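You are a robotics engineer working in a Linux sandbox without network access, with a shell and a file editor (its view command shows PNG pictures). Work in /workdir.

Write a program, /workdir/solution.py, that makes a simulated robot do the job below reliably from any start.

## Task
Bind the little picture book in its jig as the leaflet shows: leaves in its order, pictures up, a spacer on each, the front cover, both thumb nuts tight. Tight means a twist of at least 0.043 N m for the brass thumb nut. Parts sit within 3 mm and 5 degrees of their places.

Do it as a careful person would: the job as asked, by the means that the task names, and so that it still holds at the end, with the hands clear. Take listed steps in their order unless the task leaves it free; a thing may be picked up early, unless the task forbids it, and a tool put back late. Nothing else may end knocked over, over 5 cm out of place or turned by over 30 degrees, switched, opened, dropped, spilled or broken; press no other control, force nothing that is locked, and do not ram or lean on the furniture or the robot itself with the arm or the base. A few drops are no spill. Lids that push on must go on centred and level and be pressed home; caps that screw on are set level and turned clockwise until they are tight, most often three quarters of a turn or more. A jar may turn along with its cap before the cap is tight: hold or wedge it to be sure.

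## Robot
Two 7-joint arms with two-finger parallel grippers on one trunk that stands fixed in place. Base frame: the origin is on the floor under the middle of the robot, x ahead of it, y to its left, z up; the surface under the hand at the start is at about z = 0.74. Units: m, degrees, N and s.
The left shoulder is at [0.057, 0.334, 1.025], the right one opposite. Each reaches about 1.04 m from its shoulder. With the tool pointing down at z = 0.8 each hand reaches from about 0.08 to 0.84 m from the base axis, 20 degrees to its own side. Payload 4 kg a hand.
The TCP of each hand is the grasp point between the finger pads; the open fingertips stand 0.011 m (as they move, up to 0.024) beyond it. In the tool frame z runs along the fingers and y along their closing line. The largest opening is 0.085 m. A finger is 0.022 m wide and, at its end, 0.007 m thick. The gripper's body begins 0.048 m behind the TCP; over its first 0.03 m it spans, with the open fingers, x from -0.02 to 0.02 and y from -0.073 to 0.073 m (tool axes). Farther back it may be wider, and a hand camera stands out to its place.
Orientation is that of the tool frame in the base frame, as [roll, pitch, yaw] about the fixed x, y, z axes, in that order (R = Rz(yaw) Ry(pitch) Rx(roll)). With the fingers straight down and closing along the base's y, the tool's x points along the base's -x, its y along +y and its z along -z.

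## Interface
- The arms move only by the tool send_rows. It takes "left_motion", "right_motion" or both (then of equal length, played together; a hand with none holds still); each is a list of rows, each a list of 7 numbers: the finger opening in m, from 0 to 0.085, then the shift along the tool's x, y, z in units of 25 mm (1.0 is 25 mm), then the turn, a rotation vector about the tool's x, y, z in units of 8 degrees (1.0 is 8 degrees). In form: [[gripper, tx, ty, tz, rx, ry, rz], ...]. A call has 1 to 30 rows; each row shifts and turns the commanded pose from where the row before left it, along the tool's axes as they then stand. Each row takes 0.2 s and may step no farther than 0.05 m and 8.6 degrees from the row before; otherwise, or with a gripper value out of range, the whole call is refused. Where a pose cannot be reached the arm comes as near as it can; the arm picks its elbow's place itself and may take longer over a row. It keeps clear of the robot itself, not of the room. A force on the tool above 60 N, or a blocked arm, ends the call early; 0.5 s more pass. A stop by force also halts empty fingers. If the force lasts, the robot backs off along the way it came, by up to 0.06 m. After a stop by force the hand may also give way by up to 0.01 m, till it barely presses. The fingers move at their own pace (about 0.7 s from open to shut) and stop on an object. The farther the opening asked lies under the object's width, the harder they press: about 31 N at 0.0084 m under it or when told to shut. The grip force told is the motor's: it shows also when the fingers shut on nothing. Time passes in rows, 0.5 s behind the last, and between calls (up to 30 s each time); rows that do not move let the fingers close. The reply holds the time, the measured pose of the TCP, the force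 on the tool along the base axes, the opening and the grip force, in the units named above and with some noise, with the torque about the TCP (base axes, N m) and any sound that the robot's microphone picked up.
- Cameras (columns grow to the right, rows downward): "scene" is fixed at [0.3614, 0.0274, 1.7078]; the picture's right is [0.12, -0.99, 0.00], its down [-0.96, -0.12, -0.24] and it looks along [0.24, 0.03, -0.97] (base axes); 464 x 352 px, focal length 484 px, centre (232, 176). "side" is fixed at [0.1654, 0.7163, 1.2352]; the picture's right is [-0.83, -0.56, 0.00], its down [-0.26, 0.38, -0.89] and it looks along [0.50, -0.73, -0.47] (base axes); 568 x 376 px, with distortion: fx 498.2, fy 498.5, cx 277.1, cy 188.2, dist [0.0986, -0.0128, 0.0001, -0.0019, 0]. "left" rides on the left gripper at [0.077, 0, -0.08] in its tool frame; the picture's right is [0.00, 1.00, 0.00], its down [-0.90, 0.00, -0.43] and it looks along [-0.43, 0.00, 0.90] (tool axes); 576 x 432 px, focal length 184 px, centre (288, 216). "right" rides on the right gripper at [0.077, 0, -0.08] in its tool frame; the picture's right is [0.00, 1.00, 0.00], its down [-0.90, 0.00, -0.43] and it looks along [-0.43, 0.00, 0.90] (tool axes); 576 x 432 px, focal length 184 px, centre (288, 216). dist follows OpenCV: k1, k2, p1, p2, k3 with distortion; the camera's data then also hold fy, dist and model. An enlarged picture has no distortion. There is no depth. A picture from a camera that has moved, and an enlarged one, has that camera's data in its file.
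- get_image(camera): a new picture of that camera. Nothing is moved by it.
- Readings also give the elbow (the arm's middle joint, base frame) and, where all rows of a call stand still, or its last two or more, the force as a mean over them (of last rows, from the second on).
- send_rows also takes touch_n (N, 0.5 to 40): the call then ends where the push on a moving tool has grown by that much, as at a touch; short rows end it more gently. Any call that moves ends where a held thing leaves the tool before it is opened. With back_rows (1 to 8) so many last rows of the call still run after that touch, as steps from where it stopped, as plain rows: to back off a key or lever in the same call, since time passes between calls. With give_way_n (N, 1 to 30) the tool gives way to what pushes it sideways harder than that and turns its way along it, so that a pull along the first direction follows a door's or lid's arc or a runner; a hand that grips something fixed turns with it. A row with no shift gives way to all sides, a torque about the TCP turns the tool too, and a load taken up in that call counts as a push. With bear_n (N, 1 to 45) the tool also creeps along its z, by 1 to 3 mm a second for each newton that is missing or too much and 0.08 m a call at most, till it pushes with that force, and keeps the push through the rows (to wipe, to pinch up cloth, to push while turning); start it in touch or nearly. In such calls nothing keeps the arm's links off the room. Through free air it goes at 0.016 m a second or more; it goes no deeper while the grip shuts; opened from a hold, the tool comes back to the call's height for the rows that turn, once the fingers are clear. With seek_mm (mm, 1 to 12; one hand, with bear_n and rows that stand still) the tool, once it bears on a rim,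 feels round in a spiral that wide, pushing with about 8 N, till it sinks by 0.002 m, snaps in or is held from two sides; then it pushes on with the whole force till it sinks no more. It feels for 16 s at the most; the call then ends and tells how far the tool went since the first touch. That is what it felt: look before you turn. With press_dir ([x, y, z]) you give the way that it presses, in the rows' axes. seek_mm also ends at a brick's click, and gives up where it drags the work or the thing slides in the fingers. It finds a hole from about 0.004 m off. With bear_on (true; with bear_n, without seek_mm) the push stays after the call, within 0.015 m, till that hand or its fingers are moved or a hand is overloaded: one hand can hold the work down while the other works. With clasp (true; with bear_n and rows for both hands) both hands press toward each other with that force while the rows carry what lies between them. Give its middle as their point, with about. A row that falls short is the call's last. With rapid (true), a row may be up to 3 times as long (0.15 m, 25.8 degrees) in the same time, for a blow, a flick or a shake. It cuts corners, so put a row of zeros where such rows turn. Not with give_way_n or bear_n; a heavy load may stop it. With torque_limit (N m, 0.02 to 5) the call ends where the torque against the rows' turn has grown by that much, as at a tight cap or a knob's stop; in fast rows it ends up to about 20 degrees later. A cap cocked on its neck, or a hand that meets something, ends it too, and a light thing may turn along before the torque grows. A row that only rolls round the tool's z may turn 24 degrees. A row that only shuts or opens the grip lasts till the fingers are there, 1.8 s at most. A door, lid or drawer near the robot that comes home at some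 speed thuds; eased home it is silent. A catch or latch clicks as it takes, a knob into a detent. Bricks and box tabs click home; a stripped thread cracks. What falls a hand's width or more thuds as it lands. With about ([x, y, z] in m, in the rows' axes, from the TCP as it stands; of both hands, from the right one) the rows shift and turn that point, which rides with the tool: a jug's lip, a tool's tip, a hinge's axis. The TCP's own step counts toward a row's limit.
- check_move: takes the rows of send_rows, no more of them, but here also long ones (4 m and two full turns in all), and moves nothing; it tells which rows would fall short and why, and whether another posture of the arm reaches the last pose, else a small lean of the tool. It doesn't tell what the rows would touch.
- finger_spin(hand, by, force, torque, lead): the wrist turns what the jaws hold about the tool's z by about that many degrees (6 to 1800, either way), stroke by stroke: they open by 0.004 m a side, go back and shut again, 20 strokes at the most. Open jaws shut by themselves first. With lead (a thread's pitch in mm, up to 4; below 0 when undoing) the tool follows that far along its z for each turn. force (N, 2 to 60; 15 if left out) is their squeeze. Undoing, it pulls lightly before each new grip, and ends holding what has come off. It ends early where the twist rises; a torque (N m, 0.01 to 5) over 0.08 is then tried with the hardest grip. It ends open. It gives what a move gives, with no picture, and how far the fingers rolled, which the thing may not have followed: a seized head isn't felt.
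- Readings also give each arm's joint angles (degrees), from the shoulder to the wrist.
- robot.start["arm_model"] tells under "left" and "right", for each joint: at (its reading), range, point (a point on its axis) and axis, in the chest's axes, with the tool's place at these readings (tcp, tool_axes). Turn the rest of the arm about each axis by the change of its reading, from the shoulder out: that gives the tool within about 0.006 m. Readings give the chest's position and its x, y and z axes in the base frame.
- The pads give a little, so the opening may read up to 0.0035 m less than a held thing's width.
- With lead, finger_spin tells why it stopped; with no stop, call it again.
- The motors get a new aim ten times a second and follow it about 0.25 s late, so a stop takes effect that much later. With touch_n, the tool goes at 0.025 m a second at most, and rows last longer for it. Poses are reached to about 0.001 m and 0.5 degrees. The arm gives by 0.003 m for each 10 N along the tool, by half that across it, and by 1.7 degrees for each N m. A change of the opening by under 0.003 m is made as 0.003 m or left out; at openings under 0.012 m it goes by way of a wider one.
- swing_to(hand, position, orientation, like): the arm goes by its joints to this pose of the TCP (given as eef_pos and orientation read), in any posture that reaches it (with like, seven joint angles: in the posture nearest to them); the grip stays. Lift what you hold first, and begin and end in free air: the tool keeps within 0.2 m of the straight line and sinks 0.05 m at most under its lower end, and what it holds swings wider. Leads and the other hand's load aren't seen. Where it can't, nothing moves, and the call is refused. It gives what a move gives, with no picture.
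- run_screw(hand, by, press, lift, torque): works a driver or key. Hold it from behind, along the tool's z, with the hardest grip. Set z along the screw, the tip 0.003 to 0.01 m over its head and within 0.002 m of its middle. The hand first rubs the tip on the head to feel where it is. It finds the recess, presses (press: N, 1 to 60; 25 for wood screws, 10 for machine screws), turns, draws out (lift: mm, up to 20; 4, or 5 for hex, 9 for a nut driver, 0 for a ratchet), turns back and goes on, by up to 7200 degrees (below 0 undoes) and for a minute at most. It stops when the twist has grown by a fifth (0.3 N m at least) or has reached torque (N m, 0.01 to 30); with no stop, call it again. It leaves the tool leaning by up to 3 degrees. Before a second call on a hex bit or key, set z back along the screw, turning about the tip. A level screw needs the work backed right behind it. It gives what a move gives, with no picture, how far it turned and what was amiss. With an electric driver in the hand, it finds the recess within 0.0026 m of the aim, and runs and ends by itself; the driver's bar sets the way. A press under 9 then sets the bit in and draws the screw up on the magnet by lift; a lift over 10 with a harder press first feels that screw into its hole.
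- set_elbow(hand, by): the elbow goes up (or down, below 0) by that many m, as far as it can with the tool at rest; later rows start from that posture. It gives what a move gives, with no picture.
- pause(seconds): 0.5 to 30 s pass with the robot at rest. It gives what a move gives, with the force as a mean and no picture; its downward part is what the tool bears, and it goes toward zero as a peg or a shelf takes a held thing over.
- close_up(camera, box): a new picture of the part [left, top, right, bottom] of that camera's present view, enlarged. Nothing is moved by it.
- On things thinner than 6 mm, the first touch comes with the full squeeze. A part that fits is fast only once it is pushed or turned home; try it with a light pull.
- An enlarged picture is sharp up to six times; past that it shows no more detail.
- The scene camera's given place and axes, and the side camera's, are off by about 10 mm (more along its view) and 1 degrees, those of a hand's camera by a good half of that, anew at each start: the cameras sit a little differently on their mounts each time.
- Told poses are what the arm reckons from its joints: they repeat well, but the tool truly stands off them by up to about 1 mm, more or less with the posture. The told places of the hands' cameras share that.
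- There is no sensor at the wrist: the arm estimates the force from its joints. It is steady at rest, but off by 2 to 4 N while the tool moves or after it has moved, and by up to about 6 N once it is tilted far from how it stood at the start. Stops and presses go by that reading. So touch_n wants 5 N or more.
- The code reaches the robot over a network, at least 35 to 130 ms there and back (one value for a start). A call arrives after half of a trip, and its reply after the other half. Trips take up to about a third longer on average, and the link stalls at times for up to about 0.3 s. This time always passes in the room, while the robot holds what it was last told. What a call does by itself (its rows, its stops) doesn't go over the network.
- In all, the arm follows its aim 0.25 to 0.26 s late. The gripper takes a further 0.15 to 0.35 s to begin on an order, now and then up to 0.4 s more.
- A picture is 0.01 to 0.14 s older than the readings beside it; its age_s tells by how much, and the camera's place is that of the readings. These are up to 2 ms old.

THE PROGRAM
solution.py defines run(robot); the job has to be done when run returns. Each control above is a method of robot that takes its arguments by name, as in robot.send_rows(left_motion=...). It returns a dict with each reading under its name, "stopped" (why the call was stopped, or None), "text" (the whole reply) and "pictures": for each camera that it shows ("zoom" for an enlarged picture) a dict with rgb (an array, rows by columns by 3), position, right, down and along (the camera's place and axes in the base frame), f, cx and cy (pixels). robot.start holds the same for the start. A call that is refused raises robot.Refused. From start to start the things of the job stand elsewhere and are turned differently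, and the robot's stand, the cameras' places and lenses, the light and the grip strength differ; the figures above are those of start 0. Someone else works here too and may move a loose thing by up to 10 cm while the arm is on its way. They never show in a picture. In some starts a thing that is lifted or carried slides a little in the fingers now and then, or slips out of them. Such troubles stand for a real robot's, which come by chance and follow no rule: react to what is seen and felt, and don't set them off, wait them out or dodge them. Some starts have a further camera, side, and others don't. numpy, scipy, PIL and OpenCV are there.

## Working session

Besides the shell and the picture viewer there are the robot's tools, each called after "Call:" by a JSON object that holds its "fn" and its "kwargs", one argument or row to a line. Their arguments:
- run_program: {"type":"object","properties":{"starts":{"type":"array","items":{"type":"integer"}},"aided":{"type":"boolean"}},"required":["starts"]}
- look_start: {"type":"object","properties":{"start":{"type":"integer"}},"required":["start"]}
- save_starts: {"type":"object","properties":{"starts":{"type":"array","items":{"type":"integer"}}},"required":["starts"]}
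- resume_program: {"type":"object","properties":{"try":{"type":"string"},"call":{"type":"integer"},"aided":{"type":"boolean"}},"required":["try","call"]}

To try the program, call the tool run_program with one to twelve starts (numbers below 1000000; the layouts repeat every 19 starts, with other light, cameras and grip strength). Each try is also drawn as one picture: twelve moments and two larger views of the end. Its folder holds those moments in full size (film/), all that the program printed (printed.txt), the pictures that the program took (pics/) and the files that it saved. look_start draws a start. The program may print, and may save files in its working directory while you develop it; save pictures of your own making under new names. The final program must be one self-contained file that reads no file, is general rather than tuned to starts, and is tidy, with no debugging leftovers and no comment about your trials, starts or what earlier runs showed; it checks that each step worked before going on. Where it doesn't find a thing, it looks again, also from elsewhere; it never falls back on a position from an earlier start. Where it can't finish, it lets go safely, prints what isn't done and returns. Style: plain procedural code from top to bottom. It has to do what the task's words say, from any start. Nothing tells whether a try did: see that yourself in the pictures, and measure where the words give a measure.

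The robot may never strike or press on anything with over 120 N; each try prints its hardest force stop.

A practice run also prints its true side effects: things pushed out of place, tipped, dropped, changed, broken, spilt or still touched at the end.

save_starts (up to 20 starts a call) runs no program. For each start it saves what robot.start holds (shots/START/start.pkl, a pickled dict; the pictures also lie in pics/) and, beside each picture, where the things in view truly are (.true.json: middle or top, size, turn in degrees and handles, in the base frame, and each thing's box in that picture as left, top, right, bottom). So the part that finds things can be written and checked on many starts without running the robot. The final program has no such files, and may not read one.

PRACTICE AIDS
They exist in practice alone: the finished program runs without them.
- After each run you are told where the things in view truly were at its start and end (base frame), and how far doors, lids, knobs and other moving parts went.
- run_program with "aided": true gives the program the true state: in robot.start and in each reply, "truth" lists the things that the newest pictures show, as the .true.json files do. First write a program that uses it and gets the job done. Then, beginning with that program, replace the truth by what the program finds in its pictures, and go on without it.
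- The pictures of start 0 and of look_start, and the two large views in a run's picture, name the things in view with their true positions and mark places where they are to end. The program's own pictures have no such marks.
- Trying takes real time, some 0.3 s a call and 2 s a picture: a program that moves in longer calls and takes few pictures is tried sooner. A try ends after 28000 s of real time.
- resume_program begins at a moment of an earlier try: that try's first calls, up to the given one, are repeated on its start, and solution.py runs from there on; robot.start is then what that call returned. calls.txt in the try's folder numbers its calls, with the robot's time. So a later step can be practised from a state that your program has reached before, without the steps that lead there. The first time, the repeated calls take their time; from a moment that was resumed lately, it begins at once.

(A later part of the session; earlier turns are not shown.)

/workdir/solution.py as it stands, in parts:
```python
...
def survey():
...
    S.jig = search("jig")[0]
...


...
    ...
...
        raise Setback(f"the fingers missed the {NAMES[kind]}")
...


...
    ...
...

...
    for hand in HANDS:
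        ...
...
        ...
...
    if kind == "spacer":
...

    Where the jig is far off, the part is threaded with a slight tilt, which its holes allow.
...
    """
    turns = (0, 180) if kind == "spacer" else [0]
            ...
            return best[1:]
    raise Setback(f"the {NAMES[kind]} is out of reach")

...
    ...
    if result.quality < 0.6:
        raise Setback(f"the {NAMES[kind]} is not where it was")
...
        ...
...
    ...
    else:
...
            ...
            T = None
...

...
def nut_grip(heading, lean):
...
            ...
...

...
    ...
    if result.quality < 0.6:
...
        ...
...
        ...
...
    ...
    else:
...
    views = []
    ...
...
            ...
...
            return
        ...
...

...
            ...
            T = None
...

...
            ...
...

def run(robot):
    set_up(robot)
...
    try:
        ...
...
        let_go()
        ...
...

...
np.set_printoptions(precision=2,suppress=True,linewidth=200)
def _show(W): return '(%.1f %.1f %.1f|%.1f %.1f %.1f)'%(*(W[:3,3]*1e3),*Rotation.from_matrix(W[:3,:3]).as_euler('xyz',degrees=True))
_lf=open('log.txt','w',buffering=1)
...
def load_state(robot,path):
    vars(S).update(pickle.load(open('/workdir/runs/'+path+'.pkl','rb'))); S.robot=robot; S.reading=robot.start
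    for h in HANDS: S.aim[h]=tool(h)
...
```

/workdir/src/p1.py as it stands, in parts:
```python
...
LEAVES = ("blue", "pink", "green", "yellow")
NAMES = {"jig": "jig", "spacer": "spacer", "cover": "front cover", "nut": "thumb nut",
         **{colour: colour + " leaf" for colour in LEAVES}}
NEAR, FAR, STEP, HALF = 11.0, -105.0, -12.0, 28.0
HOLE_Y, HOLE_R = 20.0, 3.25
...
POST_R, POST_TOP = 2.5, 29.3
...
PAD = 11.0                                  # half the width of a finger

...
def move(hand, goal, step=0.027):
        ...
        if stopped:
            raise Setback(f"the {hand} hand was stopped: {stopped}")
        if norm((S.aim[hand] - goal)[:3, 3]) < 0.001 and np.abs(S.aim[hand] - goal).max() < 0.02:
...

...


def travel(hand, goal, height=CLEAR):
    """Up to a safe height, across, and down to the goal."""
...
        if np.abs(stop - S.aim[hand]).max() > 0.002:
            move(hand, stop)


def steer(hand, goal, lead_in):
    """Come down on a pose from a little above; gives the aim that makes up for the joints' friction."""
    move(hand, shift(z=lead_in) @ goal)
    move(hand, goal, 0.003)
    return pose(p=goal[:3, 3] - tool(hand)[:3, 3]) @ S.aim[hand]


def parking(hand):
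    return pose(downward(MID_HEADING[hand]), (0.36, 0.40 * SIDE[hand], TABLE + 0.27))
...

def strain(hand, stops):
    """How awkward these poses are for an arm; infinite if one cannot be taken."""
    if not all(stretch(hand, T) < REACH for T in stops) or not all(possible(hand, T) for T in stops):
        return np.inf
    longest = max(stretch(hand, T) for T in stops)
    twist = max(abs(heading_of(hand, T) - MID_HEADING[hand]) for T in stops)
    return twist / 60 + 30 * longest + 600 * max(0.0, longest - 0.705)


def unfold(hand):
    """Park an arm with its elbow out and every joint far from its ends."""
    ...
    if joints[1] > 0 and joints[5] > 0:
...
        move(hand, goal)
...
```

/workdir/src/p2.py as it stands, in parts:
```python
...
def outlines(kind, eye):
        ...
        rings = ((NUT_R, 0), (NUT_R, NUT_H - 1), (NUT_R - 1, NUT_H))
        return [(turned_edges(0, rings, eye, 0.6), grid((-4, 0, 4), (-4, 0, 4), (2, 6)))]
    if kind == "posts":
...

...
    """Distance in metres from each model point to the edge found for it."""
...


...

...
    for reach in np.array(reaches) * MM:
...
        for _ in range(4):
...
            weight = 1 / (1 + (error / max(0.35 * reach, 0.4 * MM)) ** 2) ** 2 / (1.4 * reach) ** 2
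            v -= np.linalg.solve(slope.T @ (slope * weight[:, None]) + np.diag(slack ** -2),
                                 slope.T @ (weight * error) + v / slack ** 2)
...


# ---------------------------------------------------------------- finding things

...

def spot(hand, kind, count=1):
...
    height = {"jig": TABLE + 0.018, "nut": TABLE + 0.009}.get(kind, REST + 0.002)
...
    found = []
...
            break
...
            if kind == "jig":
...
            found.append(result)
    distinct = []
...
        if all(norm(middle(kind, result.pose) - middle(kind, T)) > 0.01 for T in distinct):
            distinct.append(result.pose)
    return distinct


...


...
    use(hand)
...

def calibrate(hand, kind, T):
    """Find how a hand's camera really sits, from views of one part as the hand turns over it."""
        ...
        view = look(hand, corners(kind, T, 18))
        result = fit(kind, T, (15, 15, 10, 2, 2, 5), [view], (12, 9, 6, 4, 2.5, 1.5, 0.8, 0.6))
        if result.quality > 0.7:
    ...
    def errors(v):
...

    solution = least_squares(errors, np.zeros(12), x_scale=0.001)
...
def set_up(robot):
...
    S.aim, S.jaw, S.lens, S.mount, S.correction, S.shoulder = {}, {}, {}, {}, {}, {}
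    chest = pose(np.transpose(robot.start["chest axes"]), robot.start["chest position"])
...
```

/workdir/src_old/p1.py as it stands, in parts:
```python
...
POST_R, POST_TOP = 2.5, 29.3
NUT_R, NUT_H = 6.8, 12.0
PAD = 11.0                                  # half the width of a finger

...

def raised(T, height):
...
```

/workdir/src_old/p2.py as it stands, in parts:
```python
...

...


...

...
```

```bash
cd /workdir; cp -r src src_old; python3 - <<'E'
s=open('src/p1.py').read()
old=s[s.index("def raised(T, height):"):s.index("def parking(hand):")]
new='''def raised(hand, T, height):
    """This pose, lifted if need be till the fingertips and their load are at that height."""
    points = fingertips(T, 0.03)
    if S.held and S.held.hand == hand:
        points = np.vstack([points, corners(S.held.kind, T @ S.held.pose)])
    return shift(z=max(0.0, height - points[:, 2].min())) @ T


def travel(hand, goal, height=CLEAR):
    """Up to a safe height, across, and down to the goal."""
    for stop in (raised(hand, S.aim[hand], height), raised(hand, goal, height), goal):
        if np.abs(stop - S.aim[hand]).max() > 0.002:
            move(hand, stop)


def steer(hand, goal, lead_in):
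    """Come down on a pose from a little above; gives the aim that makes up for the joints' friction."""
    move(hand, shift(z=lead_in) @ goal)
    move(hand, goal, 0.003)
    return pose(p=goal[:3, 3] - tool(hand)[:3, 3]) @ S.aim[hand]


'''
s=s.replace(old,new)
s=s.replace("move(hand, raised(S.aim[hand], TABLE + 0.2))","move(hand, raised(hand, S.aim[hand], TABLE + 0.2))")
s=s.replace('''def unfold(hand):''','''def strain(hand, stops):
    """How awkward these poses are for an arm; infinite if one cannot be taken."""
    if not all(stretch(hand, T) < REACH for T in stops) or not all(possible(hand, T) for T in stops):
        return np.inf
    longest = max(stretch(hand, T) for T in stops)
    twist = max(abs(heading_of(hand, T) - MID_HEADING[hand]) for T in stops)
    return twist / 60 + 30 * longest + 600 * max(0.0, longest - 0.705)


def unfold(hand):''')
s=s.replace('''NEAR, FAR, STEP, HALF''','''NAMES = {"jig": "jig", "spacer": "spacer", "cover": "front cover", "nut": "thumb nut",
         **{colour: colour + " leaf" for colour in LEAVES}}
NEAR, FAR, STEP, HALF''',1)
s=s.replace('''NUT_R, NUT_H = 6.8, 12.0
''','''NUT_R, NUT_H, PITCH = 6.8, 12.0, 0.8
TIGHT = 0.08                                # N m, well over what the job asks
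STROKE = 96                                 # degrees that a leaning hand turns a nut at a time
''')
open('src/p1.py','w').write(s)

s=open('src/p2.py').read()
old=s[s.index("def fit(view, kinds"):s.index("# ---------------------------------------------------------------- finding things")]
new='''def fit(kind, guess, slack, views, reaches=(6, 4, 2.5, 1.5, 0.8, 0.6)):
    """Fit a thing's pose to pictures; slack is how far off the guess may be (3 mm values, 3 degree values)."""
    def errors(v, edges):
        return np.concatenate([misfit(view, guess @ nudge(v), e) for view, e in zip(views, edges)])

    slack, v = np.array(slack) * np.repeat([MM, np.pi / 180], 3), np.zeros(6)
    for reach in np.array(reaches) * MM:
        edges = [find_edges(view, guess @ nudge(v), kind, reach) for view in views]
        used = [e[e[:, 6] > 0] for e in edges]
        if sum(len(e) for e in used) < 15:
            return SimpleNamespace(pose=guess, quality=0.0, edges=np.vstack(used))
        for _ in range(4):
            error = errors(v, used)
            slope = np.stack([errors(v + d, used) - error for d in 1e-5 * np.eye(6)], 1) / 1e-5
            weight = 1 / (1 + (error / max(0.35 * reach, 0.4 * MM)) ** 2) ** 2 / (1.4 * reach) ** 2
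            v -= np.linalg.solve(slope.T @ (slope * weight[:, None]) + np.diag(slack ** -2),
                                 slope.T @ (weight * error) + v / slack ** 2)
    T, error, edges = guess @ nudge(v), errors(v, edges), np.vstack(edges)
    matched = (edges[:, 6] > 0) & (abs(error) < np.maximum(0.4 * MM, 1 / edges[:, 7]))
    whole = sum(len(outline) for outline, _ in outlines(kind, (inv(T) @ views[0].camera)[:3, 3] / MM))
    return SimpleNamespace(pose=T, quality=matched.sum() / max(len(edges), 0.35 * whole), edges=edges[matched])


'''
s=s.replace(old,new)
s=s.replace('''def misfit(view, local, edges):
    """Distance in metres from each model point to the edge found for it."""
    return ((pixels(view, apply(local, edges[:, :3])) * edges[:, 3:5]).sum(1) - edges[:, 5]) / edges[:, 7]
''','''def misfit(view, T, edges):
    """Distance in metres from each model point to the edge found for it."""
    uv = pixels(view, apply(inv(view.camera) @ T, edges[:, :3]))
    return ((uv * edges[:, 3:5]).sum(1) - edges[:, 5]) / edges[:, 7]
''')
s=s.replace("turned_edges(0, rings, eye, 0.8)","turned_edges(0, rings, eye, 0.6)")
old=s[s.index("def spot(hand, kind"):s.index("def calibrate(")]
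new='''def spot(hand, kind, count=1):
    """The things of a kind that this hand's camera makes out from where it is, best first."""
    height = {"jig": TABLE + 0.018, "nut": TABLE + 0.009}.get(kind, REST + 0.002)
    slacks = {"jig": [(20, 20, 15, 1, 1, 10)], "nut": [(20, 20, 2, 0.1, 0.1, 0.1), (40, 40, 40, 0.1, 0.1, 0.1)]}
    found = []
    for guess in candidates(look(hand), kind, count + 3, height):
        places = [middle(kind, result.pose) for result in found]
        if len(places) >= count and all(norm(middle(kind, guess) - place) > 0.02 for place in places):
            break
        view = look(hand, corners(kind, guess, 16))
        results = [fit(kind, guess, slack, [view])
                   for slack in slacks.get(kind, [(20, 20, 15, 1, 1, 10), (30, 30, 30, 20, 20, 10)])]
        result = results[-1] if results[-1].quality > results[0].quality + 0.1 else results[0]
        if result.quality > 0.62 and TABLE - 0.015 < middle(kind, result.pose)[2] < CLEAR:
            if kind == "jig":
                result.quality += fit("posts", result.pose, (1, 1, 1, 0.1, 0.1, 0.5), [view], (1.5, 1)).quality / 4
            found.append(result)
    distinct = []
    for result in sorted(found, key=lambda result: -result.quality):
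        if all(norm(middle(kind, result.pose) - middle(kind, T)) > 0.01 for T in distinct):
            distinct.append(result.pose)
    return distinct


def vantage(point, aside=0.0, height=0.09):
    """The nearer hand, and a pose from which its camera looks down on a point."""
    hand = min(HANDS, key=lambda hand: norm(point - S.shoulder[hand]))
    bearing = np.degrees(np.arctan2(*(point - S.shoulder[hand])[1::-1]))
    for back, lean in product((0, 0.05, 0.1, 0.2, 0.3), range(0, 33, 8)):
        T = pose(downward(bearing, lean), point + rot("z", bearing) @ (-back, aside, height))
        if possible(hand, T):
            return hand, T
    raise Setback("no camera can be brought there")


def visit(hand, T):
    """Bring an open, empty hand to a pose and let it settle for a picture."""
    use(hand)
    S.jaw[hand] = 0.085
    far = norm((T - S.aim[hand])[:3, 3]) > 0.2
    travel(hand, T, TABLE + 0.17 if far else CLEAR)
    return hand


def search(kind, near=None, wanted=lambda T: True, count=1):
    """Look for a thing around a place, then from one lookout after another."""
    lookouts = [] if near is None else [vantage(np.r_[near[:2], TABLE], aside, 0.16) for aside in (0, 0.08, -0.08)]
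    for hand, heading, x, y in (("right", 180, 0.58, -0.05), ("left", 0, 0.58, 0.15), ("right", 180, 0.64, -0.25),
                                ("right", 150, 0.50, -0.15), ("left", -30, 0.50, 0.30), ("left", 0, 0.62, 0.05)):
        lookouts.append((hand, pose(downward(heading), (x, y, TABLE + 0.24))))
    for hand, lookout in lookouts:
        found = [T for T in spot(visit(hand, lookout), kind, count) if wanted(T)]
        if found:
            return found
    raise Setback(f"the {NAMES[kind]} is nowhere to be seen")


def examine(kind, T):
    """The pose of a part that may lie anyhow, from three close views."""
    point, views = middle(kind, T), []
    slack = (15, 15, 15, 0.1, 0.1, 0.1) if kind == "nut" else (15, 15, 15, 12, 12, 8)
    for aside in (0, 0.06, -0.06):
        views.append(look(visit(*vantage(point, aside)), corners(kind, T, 20)))
        views[-1].blockers += posts()
        result = fit(kind, T, slack, views, (10, 8, 6, 4, 2.5, 1.5, 0.8, 0.6))
        T = result.pose if result.quality > 0.45 else T
    if result.quality < 0.55:
        raise Setback(f"the {NAMES[kind]} cannot be made out from close by")
    return T


def posts():
    return [(S.jig, (-3, y - 3, 0), (3, y + 3, POST_TOP)) for y in (-HOLE_Y, HOLE_Y)]


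def measure_jig(hand, *blockers):
    """Bring the jig's pose up to date from a picture."""
    view = look(hand, corners("jig", S.jig, 8))
    view.blockers += [(S.jig, (FAR - 2, -HALF - 2, -1), (NEAR + 2, HALF + 2, S.height + 1)), *blockers]
    result = fit("jig", S.jig, (6, 6, 0.6, 0.2, 0.2, 3), [view])
    if result.quality < 0.55:
        raise Setback("the jig is not where it was")
    S.jig = level(result.pose)


def find_jig():
    """Measure the jig afresh, searching for it if it has been moved."""
    try:
        measure_jig(visit(*vantage(middle("jig", S.jig), height=0.11)))
    except Setback:
        T = level(search("jig", middle("jig", S.jig))[0])
        S.jig = T if T[:3, 0] @ S.jig[:3, 0] > 0 else T @ pose(rot("z", 180), ((JIG[0] + JIG[1]) * MM, 0, 0))
        measure_jig(visit(*vantage(middle("jig", S.jig), height=0.11)))


'''
s=s.replace(old,new)
s=s.replace("fit(view, [kind], T, (15, 15, 10, 2, 2, 5), (12, 9, 6, 4, 2.5, 1.5, 0.8, 0.6))","fit(kind, T, (15, 15, 10, 2, 2, 5), [view], (12, 9, 6, 4, 2.5, 1.5, 0.8, 0.6))")
s=s.replace('''        seen = [misfit(view, inv(view.told @ nudge(v[:6])) @ T @ nudge(v[6:]), edges) for view, edges in shots]
        return np.concatenate(seen) / MM
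''','''        for view, _ in shots:
            view.camera = view.told @ nudge(v[:6])
        return np.concatenate([misfit(view, T @ nudge(v[6:]), edges) for view, edges in shots]) / MM
''')
s=s.replace("    S.robot, S.reading, S.leaflet = robot, robot.start, None\n","    S.robot, S.reading, S.leaflet, S.held, S.height = robot, robot.start, None, None, 0.0\n")
open('src/p2.py','w').write(s)
E
cat > src/p3.py <<'E'


def survey():
    """Find the jig and the parts, read the leaflet and calibrate both cameras; gives the order of the leaves."""
    S.jig = search("jig")[0]
    S.leaflet = leaflet_behind(S.jig)
    order = read_leaflet()
    for hand in HANDS:
        visit(hand, pose(downward(MID_HEADING[hand]), (0.55, middle("jig", S.jig)[1] + 0.12 * SIDE[hand], TABLE + 0.24)))
        leaves = [(kind, T) for kind in LEAVES for T in spot(hand, kind)] or [("blue", search("blue")[0])]
        calibrate(hand, *min(leaves, key=lambda leaf: norm(middle(*leaf) - S.shoulder[hand])))
    S.jig = level(search("jig")[0])
    S.known = {kind: spot("right", kind) for kind in LEAVES + ("cover",)}
    S.known["spacer"] = spot("right", "spacer", 4)
    S.known["nut"] = spot("right", "nut", 2)
    return order


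# ---------------------------------------------------------------- holding things

def take(hand, kind, T, grip, width):
    """Lower the open fingers around a part, shut them on it and lift it."""
    aim = steer(hand, T @ shift(z=0.014) @ grip, 0.008)
    if creep(hand, pose(p=-0.014 * T[:3, 2]) @ aim) > 0.0015:
        move(hand, shift(z=0.001) @ tool(hand))
    overlap = bounds(kind)[1, 2] * MM - apply(inv(T), fingertips(tool(hand), width))[:, 2].min()
    if overlap < (0.006 if kind == "nut" else 0.001):
        raise Setback(f"the fingers cannot get down beside the {NAMES[kind]}")
    set_jaw(hand, width - 0.004)
    if abs(opening(hand) - width) > 0.002:
        raise Setback(f"the fingers missed the {NAMES[kind]}")
    held = inv(tool(hand)) @ T
    held[1, 3] = inv(grip)[1, 3]
    S.held = SimpleNamespace(hand=hand, kind=kind, pose=held, width=width)
    move(hand, shift(z=0.02) @ S.aim[hand], 0.008)


def gripping():
    return S.held is not None and abs(opening(S.held.hand) - S.held.width) < 0.002


def in_hand():
    """Where the held part is now."""
    hand, kind = S.held.hand, S.held.kind
    if not gripping():
        raise Setback(f"the {NAMES[kind]} has left the fingers")
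    view = look(hand, corners(kind, tool(hand) @ S.held.pose, 12))
    view.blockers += posts()
    guess = view.tool @ S.held.pose
    if kind == "nut":
        result = fit(kind, guess, (3, 3, 0.2, 0.1, 0.1, 0.1), [view], (4, 2.5, 1.5, 0.8, 0.6))
    else:
        result = fit(kind, guess, (4, 1, 3, 3, 6, 2), [view], (4, 2.5, 1.5, 0.8, 0.6))
        if result.quality < 0.75:
            wider = fit(kind, guess, (10, 2, 6, 10, 20, 3), [view], (12, 9, 6, 4, 2.5, 1.5, 0.8, 0.6))
            result = max(result, wider, key=lambda result: result.quality)
    if result.quality < 0.5:
        raise Setback(f"the {NAMES[kind]} cannot be made out in the fingers")
    S.held.pose = inv(view.tool) @ result.pose
    return result.pose


def release(hand):
    set_jaw(hand, opening(hand) + 0.01)
    S.held = None
    move(hand, raised(hand, S.aim[hand], CLEAR + 0.005), 0.01)


def put_back():
    """Lay the held part down where it came from, as level as the arm can."""
    hand, kind = S.held.hand, S.held.kind
    turns = {"nut": range(0, 360, 30), "spacer": (0, 180)}.get(kind, [0])
    options = []
    for turn, tip in product(turns, range(-40, 41, 5)):
        goal = S.home @ pose(rot("z", turn)) @ inv(S.held.pose) @ pose(rot("y", tip))
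        goal = pose(p=middle(kind, S.home) - middle(kind, goal @ S.held.pose)) @ goal
        goal = shift(z=S.home[2, 3] - corners(kind, goal @ S.held.pose)[:, 2].min()) @ goal
        options.append((strain(hand, [goal]) + 3 * abs(tip), goal))
    goal = min(options, key=lambda option: option[0])[1]
    travel(hand, shift(z=0.015) @ goal)
    creep(hand, shift(z=-0.0005) @ goal)
    release(hand)


def let_go():
    """After a setback: put down what is still held, open the fingers and lift them clear."""
    for hand in HANDS:
        try:
            if gripping() and S.held.hand == hand and S.home is not None:
                put_back()
        except Setback as trouble:
            print(f"Setback: {trouble}")
        if S.held and S.held.hand == hand:
            S.last_seen, S.held = middle(S.held.kind, tool(hand) @ S.held.pose), None
        if fingertips(tool(hand), opening(hand))[:, 2].min() < CLEAR:
            set_jaw(hand, max(S.jaw[hand], opening(hand) + 0.006 * (S.reading[hand + "_gripper_force"] > 3)))
            follow(hand, path(hand, S.aim[hand], drawn_in(hand, raised(hand, S.aim[hand], CLEAR + 0.005)), 0.01))


def next_part(kind):
    """The place where the next part of a kind was seen at the start, if it was."""
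    S.home = S.known[kind].pop(0) if S.known[kind] else None
    S.last_seen = None if S.home is None else middle(kind, S.home)
    return S.home


def find_part(kind, taken=()):
    """Find a part that is not where it was thought to be, passing over those that still wait or are in place."""
    others = [middle(kind, T) for T in (*S.known[kind], *taken)]

    def wanted(T):
        return all(norm((middle(kind, T) - other)[:2]) > 0.012 for other in others)

    found = search(kind, S.last_seen, wanted, len(others) + 1)
    if S.last_seen is not None:
        found.sort(key=lambda T: norm(middle(kind, T) - S.last_seen))
    T = examine(kind, found[0])
    S.last_seen = middle(kind, T)
    return T


# ---------------------------------------------------------------- leaves, spacers and the cover

def holds(kind):
    """Places to hold a flat part, as x, y and turn in its frame; only the first serves for threading it."""
    if kind == "spacer":
        return [(0, 0, 0), (0, 0, 90), (0, 14, 90), (0, -14, 90)]
    return [(-24, 0, 0), (-47, 0, 0), (-70, 0, 0), (-92, 0, 0)]


def flat_grip(kind, hold, heading, lean):
    """The tool's pose in the frame of a flat part that it holds by two opposite edges."""
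    x, y, turn = hold
    angle = np.radians(abs(lean)) + 1e-6
    depth = 2.5 + 0.4 * PAD * np.sin(angle)
    height = depth + bounds(kind)[1, 2] / 2
    behind = -height * np.tan(angle)
    ahead = min(height / np.tan(angle), 2 * PAD / np.cos(angle) + behind)
    way = 1 if lean >= 0 else -1
    corner = np.array([-way * (ahead + behind) / 2, 0, -depth])
    tcp = corner - downward(0, lean) @ (-way * PAD, 0, fingertip(2 * (SPACER_HALF if turn else HALF) * MM))
    return pose(rot("z", heading + turn), (x * MM, y * MM, 0)) @ pose(downward(0, lean), tcp * MM)


def plan_flat(kind, T, hold):
    """The hand and grip that reach both the part and where it is to go, as upright as can be.

    Where the jig is far off, the part is threaded with a slight tilt, which its holes allow.
    Where it cannot go straight to the posts, it goes back to its rest first; the tilt is then None.
    """
    turns = (0, 180) if kind == "spacer" else [0]
    stages = [[0], (-3, 3), (-5, 5), (-7, 7)] if hold == holds(kind)[0] else []
    for tilts in stages + ([[None]] if S.home is not None else []):
        options = []
        for turn, heading, lean in product(turns, (0, 180), range(-12, 31, 2)):
            grip = flat_grip(kind, hold, heading, lean)
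            start = T @ pose(rot("z", turn))
            for hand, tilt in product(HANDS, tilts):
                end = S.home if tilt is None else S.jig @ pose(rot("x", tilt))
                stops = [shift(z=z) @ P @ grip for P in (end, start) for z in (0.045, 0)]
                cost = strain(hand, stops) + abs(lean) * (1 if lean > 0 else 2)
                options.append((cost, hand, start, grip, tilt))
        best = min(options, key=lambda option: option[0])
        if np.isfinite(best[0]):
            return best[1:]
    raise Setback(f"the {NAMES[kind]} is out of reach")


def on_rest(T):
    return slant(T) < 2.5 and abs(T[2, 3] - REST) < 0.003


def pick_flat(kind, T, hold):
    """Pick up a flat part; gives the tilt at which to thread it."""
    hand, T, grip, tilt = plan_flat(kind, T, hold)
    width = 2 * (SPACER_HALF if hold[2] else HALF) * MM
    use(hand)
    S.jaw[hand] = width + 0.007
    travel(hand, shift(z=0.045) @ T @ grip)
    view = look(hand, corners(kind, T, 14))
    view.blockers += posts()
    result = fit(kind, T, (10, 10, 5, 1, 1, 8), [view])
    if result.quality < 0.6:
        raise Setback(f"the {NAMES[kind]} is not where it was")
    if on_rest(result.pose):
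        S.home = result.pose
    take(hand, kind, result.pose, grip, width)
    in_hand()
    return tilt


def thread_flat(layer, tilt):
    """Lower the held part over the posts and let it drop onto the stack; gives where it then lies."""
    hand, kind = S.held.hand, S.held.kind

    def over(height, x=0.0, y=0.0):
        place = np.array([x, y, POST_TOP + height + abs(tilt) / 3]) * MM
        return S.jig @ pose(rot("x", tilt), place) @ inv(S.held.pose)

    def threaded():
        holes = apply(inv(S.jig) @ in_hand(), grid([0], (-HOLE_Y, HOLE_Y), [0]) * MM) / MM
        return holes[:, 2].max() < POST_TOP - 2 and norm(holes[:, :2] - [[0, -HOLE_Y], [0, HOLE_Y]], axis=1).max() < 2.5

    for x, y in ((0, 0), (0, 0), (0.7, 0), (-0.7, 0), (0, 0.7), (0, -0.7)):
        travel(hand, over(9))
        measure_jig(hand, (in_hand(), *(bounds(kind) + [[-1.5], [1.5]])))
        if stretch(hand, over(0)) > REACH + 0.002 or -over(0)[2, 2] < np.cos(np.radians(40)):
            raise Setback(f"the {NAMES[kind]} has turned too far in the fingers")
        aim = steer(hand, over(2.5, x, y), 0.0065)
        drop = apply(inv(S.jig), fingertips(tool(hand), opening(hand)))[:, 2].min() - (layer + 1) * MM
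        creep(hand, shift(z=-min(drop, (POST_TOP + 2 - layer) * MM)) @ aim)
        if threaded():
            break
    else:
        raise Setback(f"the {NAMES[kind]} does not go on the posts")
    release(hand)
    S.last_seen = middle(kind, S.jig)
    S.height = max(S.height, layer + bounds(kind)[1, 2])
    measure_jig(hand)
    return in_stack(hand, kind, layer)


def in_stack(hand, kind, layer):
    """The pose of a part if it is seen to lie flat in its place in the stack, else None."""
    place = S.jig @ shift(z=layer * MM)
    view = look(hand, corners(kind, place, 12))
    view.blockers += posts()
    result = fit(kind, place, (2, 2, 8, 5, 5, 3), [view])
    return result.pose if result.quality > 0.65 and seated(kind, result.pose, layer) else None


def seated(kind, T, layer):
    if kind == "spacer" and T[:3, 0] @ S.jig[:3, 0] < 0:
        T = T @ pose(rot("z", 180))
    off = (corners(kind, inv(S.jig) @ T) - corners(kind, shift(z=layer * MM))) / MM
    return abs(off[:, 2]).max() < 2 and norm(off.mean(0)[:2]) < 2.8 and norm(off[:, :2], axis=1).max() < 5


def add_flat(kind, layer):
    """Bring one flat part into the stack, whatever befalls it on the way."""
    T, tries = next_part(kind), 0
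    for _ in range(12):
        try:
            if T is None:
                find_jig()
                T = in_stack(visit(*vantage(middle(kind, S.jig))), kind, layer)
                T = find_part(kind) if T is None else T
            if seated(kind, T, layer):
                return
            hold = holds(kind)[0 if T is S.home else tries % 4]
            tries += T is not S.home
            tilt = pick_flat(kind, T, hold)
            tries = 0
            if tilt is None:
                put_back()
                T = S.home
            else:
                T = thread_flat(layer, tilt)
        except Setback as trouble:
            print(f"Setback: {trouble}")
            let_go()
            T = None
    raise Setback(f"the {NAMES[kind]} could not be put in its place")


# ---------------------------------------------------------------- thumb nuts

def post_tip(y):
    return pose(p=apply(S.jig, (0, y * MM, POST_TOP * MM)))


def nut_grip(heading, lean):
    """The tool's pose in the frame of an upright nut, with the fingertips just above its lower rim."""
    corner = np.array([0.15 * lean - PAD, 0, 2.5])
    tcp = corner - downward(0, lean) @ (-PAD, 0, fingertip(2 * NUT_R * MM))
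    return pose(rot("z", heading)) @ pose(downward(0, lean), tcp * MM)


def plan_nut(y, T=None):
    """The hand, heading and lean for turning a nut on this post, and the heading for picking it up at T."""
    for lean in (0, *range(6, 31, 3)):
        options = []
        for hand in HANDS:
            sweep = (-STROKE / 2, 0, STROKE / 2) if lean else (-65, 0, 65)
            cost, heading = min((strain(hand, [shift(z=z) @ post_tip(y) @ nut_grip(heading + turn, lean)
                                               for turn in sweep for z in (0.014, -0.008)]), heading)
                                for heading in range(-90, 91, 10))
            picks = [(0, heading)] if T is None else sorted(
                (strain(hand, [shift(z=z) @ T @ nut_grip(pick, lean) for z in (0.035, 0)]), pick)
                for pick in range(-135, 136, 45))
            options.append((cost + picks[0][0] / 4, hand, heading, [pick for cost, pick in picks if np.isfinite(cost)]))
        cost, hand, heading, picks = min(options)
        if np.isfinite(cost):
            return hand, heading, lean, picks
    raise Setback("a thumb nut or its post is out of reach")


def stroke(hand, nut, degrees):
    """Turn the hand clockwise about the nut's axis."""
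    steps = np.linspace(0, degrees, int(np.ceil(abs(degrees) / 6)) + 1)[1:]
    start = inv(nut) @ S.aim[hand]
    stopped = follow(hand, [nut @ pose(rot("z", -step)) @ start for step in steps])
    if stopped:
        raise Setback(f"the {hand} hand was stopped: {stopped}")


def start_nut(y, T, tries):
    """Pick up a nut, set it level on a post and give it its first turn."""
    hand, heading, lean, picks = plan_nut(y, T)
    grip = nut_grip(picks[tries % len(picks)], lean)
    use(hand)
    S.jaw[hand] = 0.026
    travel(hand, shift(z=0.035) @ T @ grip)
    result = fit("nut", T, (10, 10, 0.3, 0.1, 0.1, 0.1), [look(hand, corners("nut", T, 14))], (8, 6, 4, 2.5, 1.5, 0.8))
    if result.quality < 0.6:
        raise Setback("the thumb nut is not where it was")
    if T[2, 3] < TABLE + 0.002:
        S.home = result.pose
    take(hand, "nut", result.pose, grip, 2 * NUT_R * MM)
    in_hand()
    as_picked = S.held.pose
    first = heading + STROKE / 2
    turn = pose(rot("z", first - heading_of(hand, S.aim[hand]) + yaw_of(S.aim[hand] @ as_picked)))
    for aside in ((0, 0), (0, 0), (0.8, 0), (-0.8, 0), (0, 0.8), (0, -0.8)):
        travel(hand, pose(p=rot("z", first) @ (-0.012, 0, 0.014)) @ post_tip(y) @ turn @ inv(S.held.pose))
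        nut = in_hand()
        if norm((S.held.pose - as_picked)[:3, 3]) > 0.001:
            raise Setback("the thumb nut has slid in the fingers")
        body = (nut, *bounds("nut"))
        measure_jig(hand, body)
        view = look(hand, corners("nut", post_tip(y), 10))
        view.blockers += [body, (post_tip(-y), (-9, -9, -9), (9, 9, 9))]
        seen = fit("posts", S.jig, (0.7, 0.7, 0.1, 0.1, 0.1, 0.1), [view], (1.5, 0.8, 0.6))
        offset = (seen.pose - S.jig)[:2, 3] / 2 * (seen.quality > 0.7) + np.array(aside) * MM
        tip = shift(*offset) @ post_tip(y)
        aim = steer(hand, shift(z=0.002) @ tip @ turn @ inv(S.held.pose), 0.008)
        creep(hand, shift(z=-0.008) @ aim, 0.001)
        nut = pose(p=(tool(hand) @ S.held.pose)[:3, 3])
        if not gripping():
            raise Setback("the thumb nut has left the fingers")
        if -0.0035 < nut[2, 3] - tip[2, 3] < -0.0007:
            break
    else:
        raise Setback("the thumb nut does not go on the post")
    S.aim[hand] = shift(z=-0.0005) @ S.aim[hand]
    stroke(hand, nut, STROKE)
    set_jaw(hand, 0.024)
    S.held = None
    return hand, heading, lean, nut


def nut_on_post(hand, nut, heading, lean):
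    """Measure a nut on its post from both ends of a stroke; the open hand ends at the stroke's start."""
    views = []
    for turn in (-STROKE / 2, STROKE / 2):
        stroke(hand, nut, heading_of(hand, S.aim[hand]) - heading - turn)
        views.append(look(hand, corners("nut", nut, 10)))
    result = fit("nut", nut, (3, 3, 3, 0.1, 0.1, 0.1), views, (4, 2.5, 1.5, 0.8, 0.6))
    if result.quality < 0.5:
        raise Setback("the thumb nut is not on its post")
    return pose(p=result.pose[:3, 3])


def tighten(hand, heading, lean, nut):
    """Run a started nut down onto the cover, till the wrist twice in a row feels that it is tight."""
    seat, felt = S.jig[2, 3] + (4 * LEAF + COVER) * MM, 0
    for _ in range(16):
        nut = nut_on_post(hand, nut, heading, lean)
        gap = (nut[2, 3] - seat) / MM
        nut[2, 3] = max(nut[2, 3], seat)
        if felt >= 2:
            if gap > 1.6:
                raise Setback("the thumb nut jams above the cover")
            return
        if lean and not felt:
            for count in range(int(np.clip(gap / PITCH * 360 / STROKE, 2, 5))):
                if count:
                    stroke(hand, nut, -STROKE)
                move(hand, nut @ nut_grip(heading + STROKE / 2, lean))
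                set_jaw(hand, 0.01)
                stroke(hand, nut, STROKE)
                set_jaw(hand, 0.024)
                nut[2, 3] = max(nut[2, 3] - PITCH * MM * STROKE / 360, seat)
            if gap > 2:
                continue
        stroke(hand, nut, heading_of(hand, S.aim[hand]) - heading)
        move(hand, nut @ nut_grip(heading, lean))
        S.reading = S.robot.finger_spin(hand=hand, by=12 if lean else 720, force=18, torque=TIGHT, lead=PITCH)
        S.aim[hand] = tool(hand)
        set_jaw(hand, 0.024)
        held_back = "twist" in (S.reading["stopped"] or "")
        felt = 0 if not held_back else felt + 1 if S.reading["fingers rolled"] < 6 else 1
    raise Setback("the thumb nut does not get tight")


def add_nut(y, taken):
    """Screw a nut tight on one post, whatever befalls it on the way."""
    T = next_part("nut")
    if T is not None:
        T[2, 3] = TABLE
    for tries in range(8):
        try:
            if T is None:
                find_jig()
                T = pose(p=find_part("nut", [post_tip(other) for other in taken])[:3, 3])
            if norm((T - post_tip(y))[:2, 3]) < 0.003:
                hand, heading, lean, _ = plan_nut(y)
                use(hand)
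                S.jaw[hand] = 0.026
                travel(hand, shift(z=0.02) @ T @ nut_grip(heading, lean))
                creep(hand, T @ nut_grip(heading, lean))
            else:
                hand, heading, lean, T = start_nut(y, T, tries)
            S.last_seen = T[:3, 3]
            tighten(hand, heading, lean, T)
            move(hand, raised(hand, S.aim[hand], CLEAR + 0.01), 0.01)
            return
        except Setback as trouble:
            print(f"Setback: {trouble}")
            let_go()
            T = None
    raise Setback("a thumb nut could not be screwed on")


# ---------------------------------------------------------------- the job

def prepare():
    for hand in HANDS:
        unfold(hand)
    for _ in range(3):
        try:
            return survey()
        except Setback as trouble:
            print(f"Setback: {trouble}")
    raise Setback("the work place could not be surveyed")


def run(robot):
    set_up(robot)
    left = ["the leaves and spacers", "the front cover", "the thumb nuts"]
    try:
        for count, colour in enumerate(prepare()):
            add_flat(colour, count * LEAF)
            add_flat("spacer", count * LEAF + STUB)
        left.pop(0)
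        add_flat("cover", len(LEAVES) * LEAF)
        left.pop(0)
        add_nut(-HOLE_Y, [])
        add_nut(HOLE_Y, [-HOLE_Y])
        print("The book is bound and both thumb nuts are tight.")
    except (Setback, robot.Refused) as trouble:
        print(f"Not finished: {', '.join(left)} ({trouble}).")
        let_go()
    for hand in HANDS:
        try:
            use(hand)
        except Setback as trouble:
            print(f"A hand is not parked: {trouble}")
E
cat > src/dbg.py <<'E'


# ======== debugging tail
import pickle, time, os, builtins
np.set_printoptions(precision=2,suppress=True,linewidth=200)
def _show(W): return '(%.1f %.1f %.1f|%.1f %.1f %.1f)'%(*(W[:3,3]*1e3),*Rotation.from_matrix(W[:3,:3]).as_euler('xyz',degrees=True))
_lf=open('log.txt','w',buffering=1)
def log(*a): builtins.print('%6.1f #%d'%(S.reading['time_s'],S.robot._n if isinstance(S.robot._n,int) else 0),*a,file=_lf)
def print(*a): log('PRINT',*a); builtins.print('#%d'%S.robot._n,*[str(x)[:130] for x in a])
_fit=fit; _cnt=[0]; SAVE=True
def _draw(view,kind,r,txt):
    im=np.clip(view.image,0,255).astype(np.uint8)[:,:,::-1].copy()
    m=find_edges(view,r.pose,kind,.6*MM)
    if len(m):
        e=misfit(view,r.pose,m); uv=pixels(view,apply(inv(view.camera)@r.pose,m[:,:3]))
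        for (u,v),x,g,sc in zip(uv,e,m[:,6],m[:,7]): cv2.circle(im,(int(u*16),int(v*16)),14,(0,255,0) if g and abs(x)<max(.4*MM,1/sc) else (0,0,255),-1,cv2.LINE_AA,4)
    cv2.putText(im,txt,(4,425),0,.45,(0,255,255),1); return im
def _pack(view): return {**{k:v for k,v in vars(view).items() if k not in('image','raw')},'png':cv2.imencode('.jpg',np.clip(view.raw,0,255).astype(np.uint8),[1,97,cv2.IMWRITE_JPEG_SAMPLING_FACTOR,cv2.IMWRITE_JPEG_SAMPLING_FACTOR_444])[1],'gain':S.lens[view.hand].gain}
import sys
def fit(kind,guess,slack,views,*a,**k):
    r=_fit(kind,guess,slack,views,*a,**k); _cnt[0]+=1
    log('fit%03d'%_cnt[0],sys._getframe(1).f_code.co_name,kind,'q %.2f n %d'%(r.quality,len(r.edges)),_show(r.pose),'d',_show(inv(guess)@r.pose),*(['jig:',_show(inv(S.jig)@r.pose)] if hasattr(S,'jig') and norm((S.jig-r.pose)[:2,3])<.03 and kind!='jig' else []))
    if SAVE:
        os.makedirs('fits',exist_ok=True); cv2.imwrite('fits/%03d.jpg'%_cnt[0],_draw(views[-1],kind,r,'%s %.2f'%(kind,r.quality)))
        pickle.dump(([_pack(v) for v in views],kind,guess,slack,a,r.pose),open('fits/%03d.pkl'%_cnt[0],'wb'))
    return r
_look=look; _last=[None]; _cp=camera_pose
def camera_pose(p):
    _last[0]=p['rgb']; return _cp(p)
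def look(hand,*a,**k):
    v=_look(hand,*a,**k); v.raw=_last[0]; v.hand=hand; v.n=S.robot._n
    if not a and SAVE: os.makedirs('fits',exist_ok=True); pickle.dump(_pack(v),open('fits/wide%03d.pkl'%v.n,'wb')); log('wide%03d'%v.n)
    return v
_follow=follow; VERB=True
def follow(hand,poses,**o):
    s=_follow(hand,poses,**o); r=S.reading
    if VERB: log('  mv',hand[0],len(poses),_show(tool(hand)),'err',(tool(hand)-poses[-1])[:3,3]*1e3,'F',r[hand+'_ft_force'],'w',r[hand+'_grip_width'],r[hand+'_gripper_force'],o or '',(s or '')[:90])
    return s
def truth(name=''):
    t=S.robot.get_image(camera='scene').get('truth') or []
    return [(x['name'],x['centre'],x['yaw'],x['tilt']) for x in t if name in x['name']]
def save_state(name='state'):
    pickle.dump({k:v for k,v in vars(S).items() if k not in('robot','reading')},open('%s.pkl'%name,'wb')); log('STATE',name)
def load_state(robot,path):
    vars(S).update(pickle.load(open('/workdir/runs/'+path+'.pkl','rb'))); S.robot=robot; S.reading=robot.start
    for h in HANDS: S.aim[h]=tool(h)
def side(p,r=.05,cam='side'):
    pic=S.robot.get_image(camera=cam); log('   TRUTH',[(x['name'][:10],x['centre'],x['yaw'],x['tilt']) for x in pic.get('truth') or [] if norm(np.subtract(x['centre'],p))<.075])
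    pic=pic['pictures'][cam]; q=apply(inv(camera_pose(pic)),p); u,v=pic['cx']+pic['f']*q[0]/q[2],pic['cy']+pic['f']*q[1]/q[2]; w=pic['f']*r/q[2]
    z=S.robot.close_up(camera=cam,box=[int(u-w*1.5),int(v-w),int(u+w*1.5),int(v+w)])['pictures']['zoom']
    _cnt[0]+=1; os.makedirs('fits',exist_ok=True); cv2.imwrite('fits/%03d_side.jpg'%_cnt[0],z['rgb'][:,:,::-1])
def _wrap(name,before=None,after=None):
    f=globals()[name]
    def g(*a,**k):
        if before: before(*a)
        r=f(*a,**k)
        if after: after(r,*a)
        return r
    globals()[name]=g
_step=[0]
def _st(*a): save_state('s%d'%_step[0]); log('STEP',*a); _step[0]+=1
_wrap('add_flat',_st); _wrap('add_nut',_st)
_wrap('let_go',lambda: save_state('e%d'%S.robot._n))
_wrap('plan_flat',None,lambda r,*a: log('PLAN',a[0],a[2],r[0],_show(r[2]),r[3]))
_wrap('plan_nut',None,lambda r,*a: log('PLAN nut',r))
_wrap('nut_on_post',lambda *a: None,lambda r,*a: log('NUT gap %.2f'%((r[2,3]-S.jig[2,3])/MM-22)))
_sj=set_jaw
def set_jaw(hand,w):
    if 'fingers rolled' in S.reading: log('SPIN',S.reading['fingers rolled'],S.reading['strokes'],S.reading['stopped'])
    _sj(hand,w)
E
cat > off.py <<'E'
# offline helpers: load the program's sources and replay saved views
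import pickle, json, glob, sys, os
import numpy as np, cv2
from types import SimpleNamespace
exec(''.join(open('/workdir/src/%s.py'%n).read() for n in ('p1','p2','p3')))
np.set_printoptions(precision=2,suppress=True,linewidth=200)
def show(W): return '(%.1f %.1f %.1f|%.1f %.1f %.1f)'%(*(W[:3,3]*1e3),*Rotation.from_matrix(W[:3,:3]).as_euler('xyz',degrees=True))
def unpack(v):
    v=dict(v); rgb=cv2.imdecode(v.pop('png'),1); view=SimpleNamespace(**v); view.raw=rgb
    view.image=cv2.GaussianBlur((rgb*view.gain).astype(np.float32),(0,0),0.7); return view
def loadfit(run,k):
    views,kind,guess,slack,a,res=pickle.load(open('/workdir/runs/%s/fits/%03d.pkl'%(run,k),'rb'))
    return [unpack(v) for v in views],kind,guess,slack,a,res
def loadwide(run,n): return unpack(pickle.load(open('/workdir/runs/%s/fits/wide%03d.pkl'%(run,n),'rb')))
def loadstate(path): vars(S).update(pickle.load(open('/workdir/runs/'+path+'.pkl','rb')))
def draw(view,kind,T,txt=''):
    im=np.clip(view.image,0,255).astype(np.uint8)[:,:,::-1].copy()
    m=find_edges(view,T,kind,.6*MM)
    if len(m):
        e=misfit(view,T,m); uv=pixels(view,apply(inv(view.camera)@T,m[:,:3]))
        for (u,v),x,g,sc in zip(uv,e,m[:,6],m[:,7]): cv2.circle(im,(int(u*16),int(v*16)),14,(0,255,0) if g and abs(x)<max(.4*MM,1/sc) else (0,0,255),-1,cv2.LINE_AA,4)
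    cv2.putText(im,txt,(4,425),0,.45,(0,255,255),1); return im
E
cat > mk.sh <<'E'
#!/bin/sh
cd /workdir; cat src/p1.py src/p2.py src/p3.py src/dbg.py $1 > solution.py; python3 -m pyflakes solution.py 2>/dev/null; python3 -c "import ast;ast.parse(open('solution.py').read())"
E
chmod +x mk.sh; ./mk.sh; cat plan_test.py; df -h /workdir | tail -1; du -sh runs
```

```text
exec(open('/workdir/off.py').read())
def things(s):
    out={}
    for cam in('scene','right','left','side'):
        f=f'/workdir/shots/{s}/pics/000_{cam}.true.json'
        if os.path.exists(f):
            for x in json.load(open(f))['things']: out[(x['name'],tuple(x['centre']))]=x
    return list(out.values())
def setup(s):
    st=pickle.load(open(f'/workdir/shots/{s}/start.pkl','rb'))
    set_up(SimpleNamespace(start=st)); th=things(s)
    j={'centre':[(.66,.04),(.61,.09),(.66,-.01),(.66,-.06),(.66,-.11),(.61,-.01),(.61,.04),(.61,-.06),(.61,-.01),(.61,-.01),(.71,-.06),(.66,.04),(.66,-.11),(.61,.04),(.61,-.01),(.76,-.06),(.61,-.01),(.61,-.01),(.61,.04)][s]}
    S.jig=pose(rot('z',90),(j['centre'][0],j['centre'][1],.7617))@shift(.047); S.leaflet=leaflet_behind(S.jig)@shift({3:-.135,7:-.07,16:-.05,17:-.05,8:-.04,15:-.04}.get(s,0)); S.height=0
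    parts=[]
    for x in th:
        k=[k for k in LEAVES+('spacer','front cover','nut') if k in x['name'] and ('leaf' in x['name'] or k not in LEAVES) and 'rest' not in x['name']]
        if k:
            k=k[0].split()[-1]; c=x['centre']
            if k=='nut': T=pose(p=(c[0],c[1],TABLE))
            elif k=='spacer': T=pose(rot('z',x['yaw']),(c[0],c[1],REST))
            else: T=pose(rot('z',x['yaw']+180),(c[0],c[1],REST))@shift(.047)
            parts.append((k,T))
    return parts
if __name__=='__main__':
  for s in range(19):
    parts=setup(s); out=[]
    for k,T in sorted(parts,key=lambda p:p[0]):
        if k=='nut': continue
        try:
            h,T2,g,tl=plan_flat(k,T)
            W=S.jig@g; ln=np.degrees(np.arcsin(W[2,0]))
            out.append('%s:%s %.0f/%.0f l%.0f x%.0f t%d st%.0f'%(k[:2],h[0],heading_of(h,T2@g),heading_of(h,W),ln,g[0,3]*1e3,tl,1e3*stretch(h,shift(z=.04)@S.jig@pose(rot("x",tl))@g)))
        except Setback as e: out.append(k[:2]+':NONE')
    print(s,S.shoulder['left'].round(3)*1e3,' | '.join(out))
/dev/vda        252G  2.0G   80G   3% /
468M	runs
```

```bash
cd /workdir; python3 - <<'E'
s=open('src/p3.py').read()
s=s.replace('''    found = search(kind, S.last_seen, wanted, len(others) + 1)
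''','''    try:
        found = search(kind, S.last_seen, wanted, len(others) + 1)
    except Setback:
        if not S.known[kind]:
            raise
        return next_part(kind)
''')
s=s.replace("    if on_rest(result.pose):\n","    if S.home is None or on_rest(result.pose):\n")
s=s.replace("    if T[2, 3] < TABLE + 0.002:\n","    if S.home is None or T[2, 3] < TABLE + 0.002:\n")
s=s.replace(" and S.held.hand == hand and S.home is not None:"," and S.held.hand == hand:")
open('src/p3.py','w').write(s)
s=open('plan_test.py').read()
s=s.replace("h,T2,g,tl=plan_flat(k,T)","S.home=None; h,T2,g,tl=plan_flat(k,T,holds(k)[0])").replace("if k=='nut': continue","if k=='nut':\n            out.append(str([plan_nut(y,T)[:3] for y in (-20,20)])); continue\n        if len(sys.argv)<2: continue")
open('plan_test.py','w').write(s)
E
time python3 plan_test.py; ./mk.sh
```

```text
0 [  57.  334. 1025.] [('left', -50, 0), ('left', -50, 0)] | [('left', -50, 0), ('left', -50, 0)]
1 [  56.  334. 1025.] [('left', -50, 0), ('left', -50, 0)] | [('left', -50, 0), ('left', -50, 0)]
2 [  59.  335. 1025.] [('left', -50, 0), ('left', -50, 0)] | [('right', 30, 6), ('right', 50, 0)]
3 [  60.  335. 1025.] [('right', 50, 0), ('right', 50, 0)] | [('right', 50, 0), ('right', 50, 0)]
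4 [  61.  335. 1025.] [('right', 50, 0), ('right', 50, 0)] | [('right', 50, 0), ('right', 50, 0)]
5 [  59.  335. 1025.] [('right', 50, 0), ('right', 50, 0)] | [('right', 50, 0), ('right', 50, 0)]
6 [  59.  335. 1025.] [('left', -50, 0), ('left', -50, 0)] | [('left', -50, 0), ('left', -50, 0)]
7 [  60.  335. 1025.] [('right', 50, 0), ('right', 50, 0)] | [('right', 50, 0), ('right', 50, 0)]
8 [  59.  335. 1025.] [('right', 50, 0), ('right', 50, 0)] | [('right', 50, 0), ('right', 50, 0)]
9 [  57.  334. 1025.] [('right', 50, 0), ('right', 50, 0)] | [('left', -50, 0), ('left', -50, 0)]
10 [  60.  336. 1025.] [('right', 30, 9), ('right', 50, 0)] | [('right', 30, 9), ('right', 50, 0)]
11 [  57.  334. 1025.] [('left', -50, 0), ('left', -50, 0)] | [('left', -50, 0), ('left', -50, 0)]
12 [  61.  335. 1025.] [('right', 50, 0), ('right', 50, 0)] | [('right', 50, 0), ('right', 50, 0)]
13 [  63.  326. 1025.] [('left', -50, 0), ('left', -50, 0)] | [('left', -50, 0), ('left', -50, 0)]
14 [  60.  335. 1025.] [('right', 50, 0), ('right', 50, 0)] | [('right', 50, 0), ('right', 50, 0)]
15 [  59.  335. 1025.] [('right', 20, 24), ('right', 30, 12)] | [('right', 20, 24), ('right', 30, 12)]
16 [  59.  335. 1025.] [('right', 50, 0), ('right', 50, 0)] | [('right', 50, 0), ('right', 50, 0)]
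17 [  59.  335. 1025.] [('right', 50, 0), ('right', 50, 0)] | [('right', 50, 0), ('right', 50, 0)]
18 [  64.  326. 1025.] [('left', -50, 0), ('left', -50, 0)] | [('left', -50, 0), ('left', -50, 0)]
real	0m4.306s
user	0m4.139s
sys	0m0.247s
```

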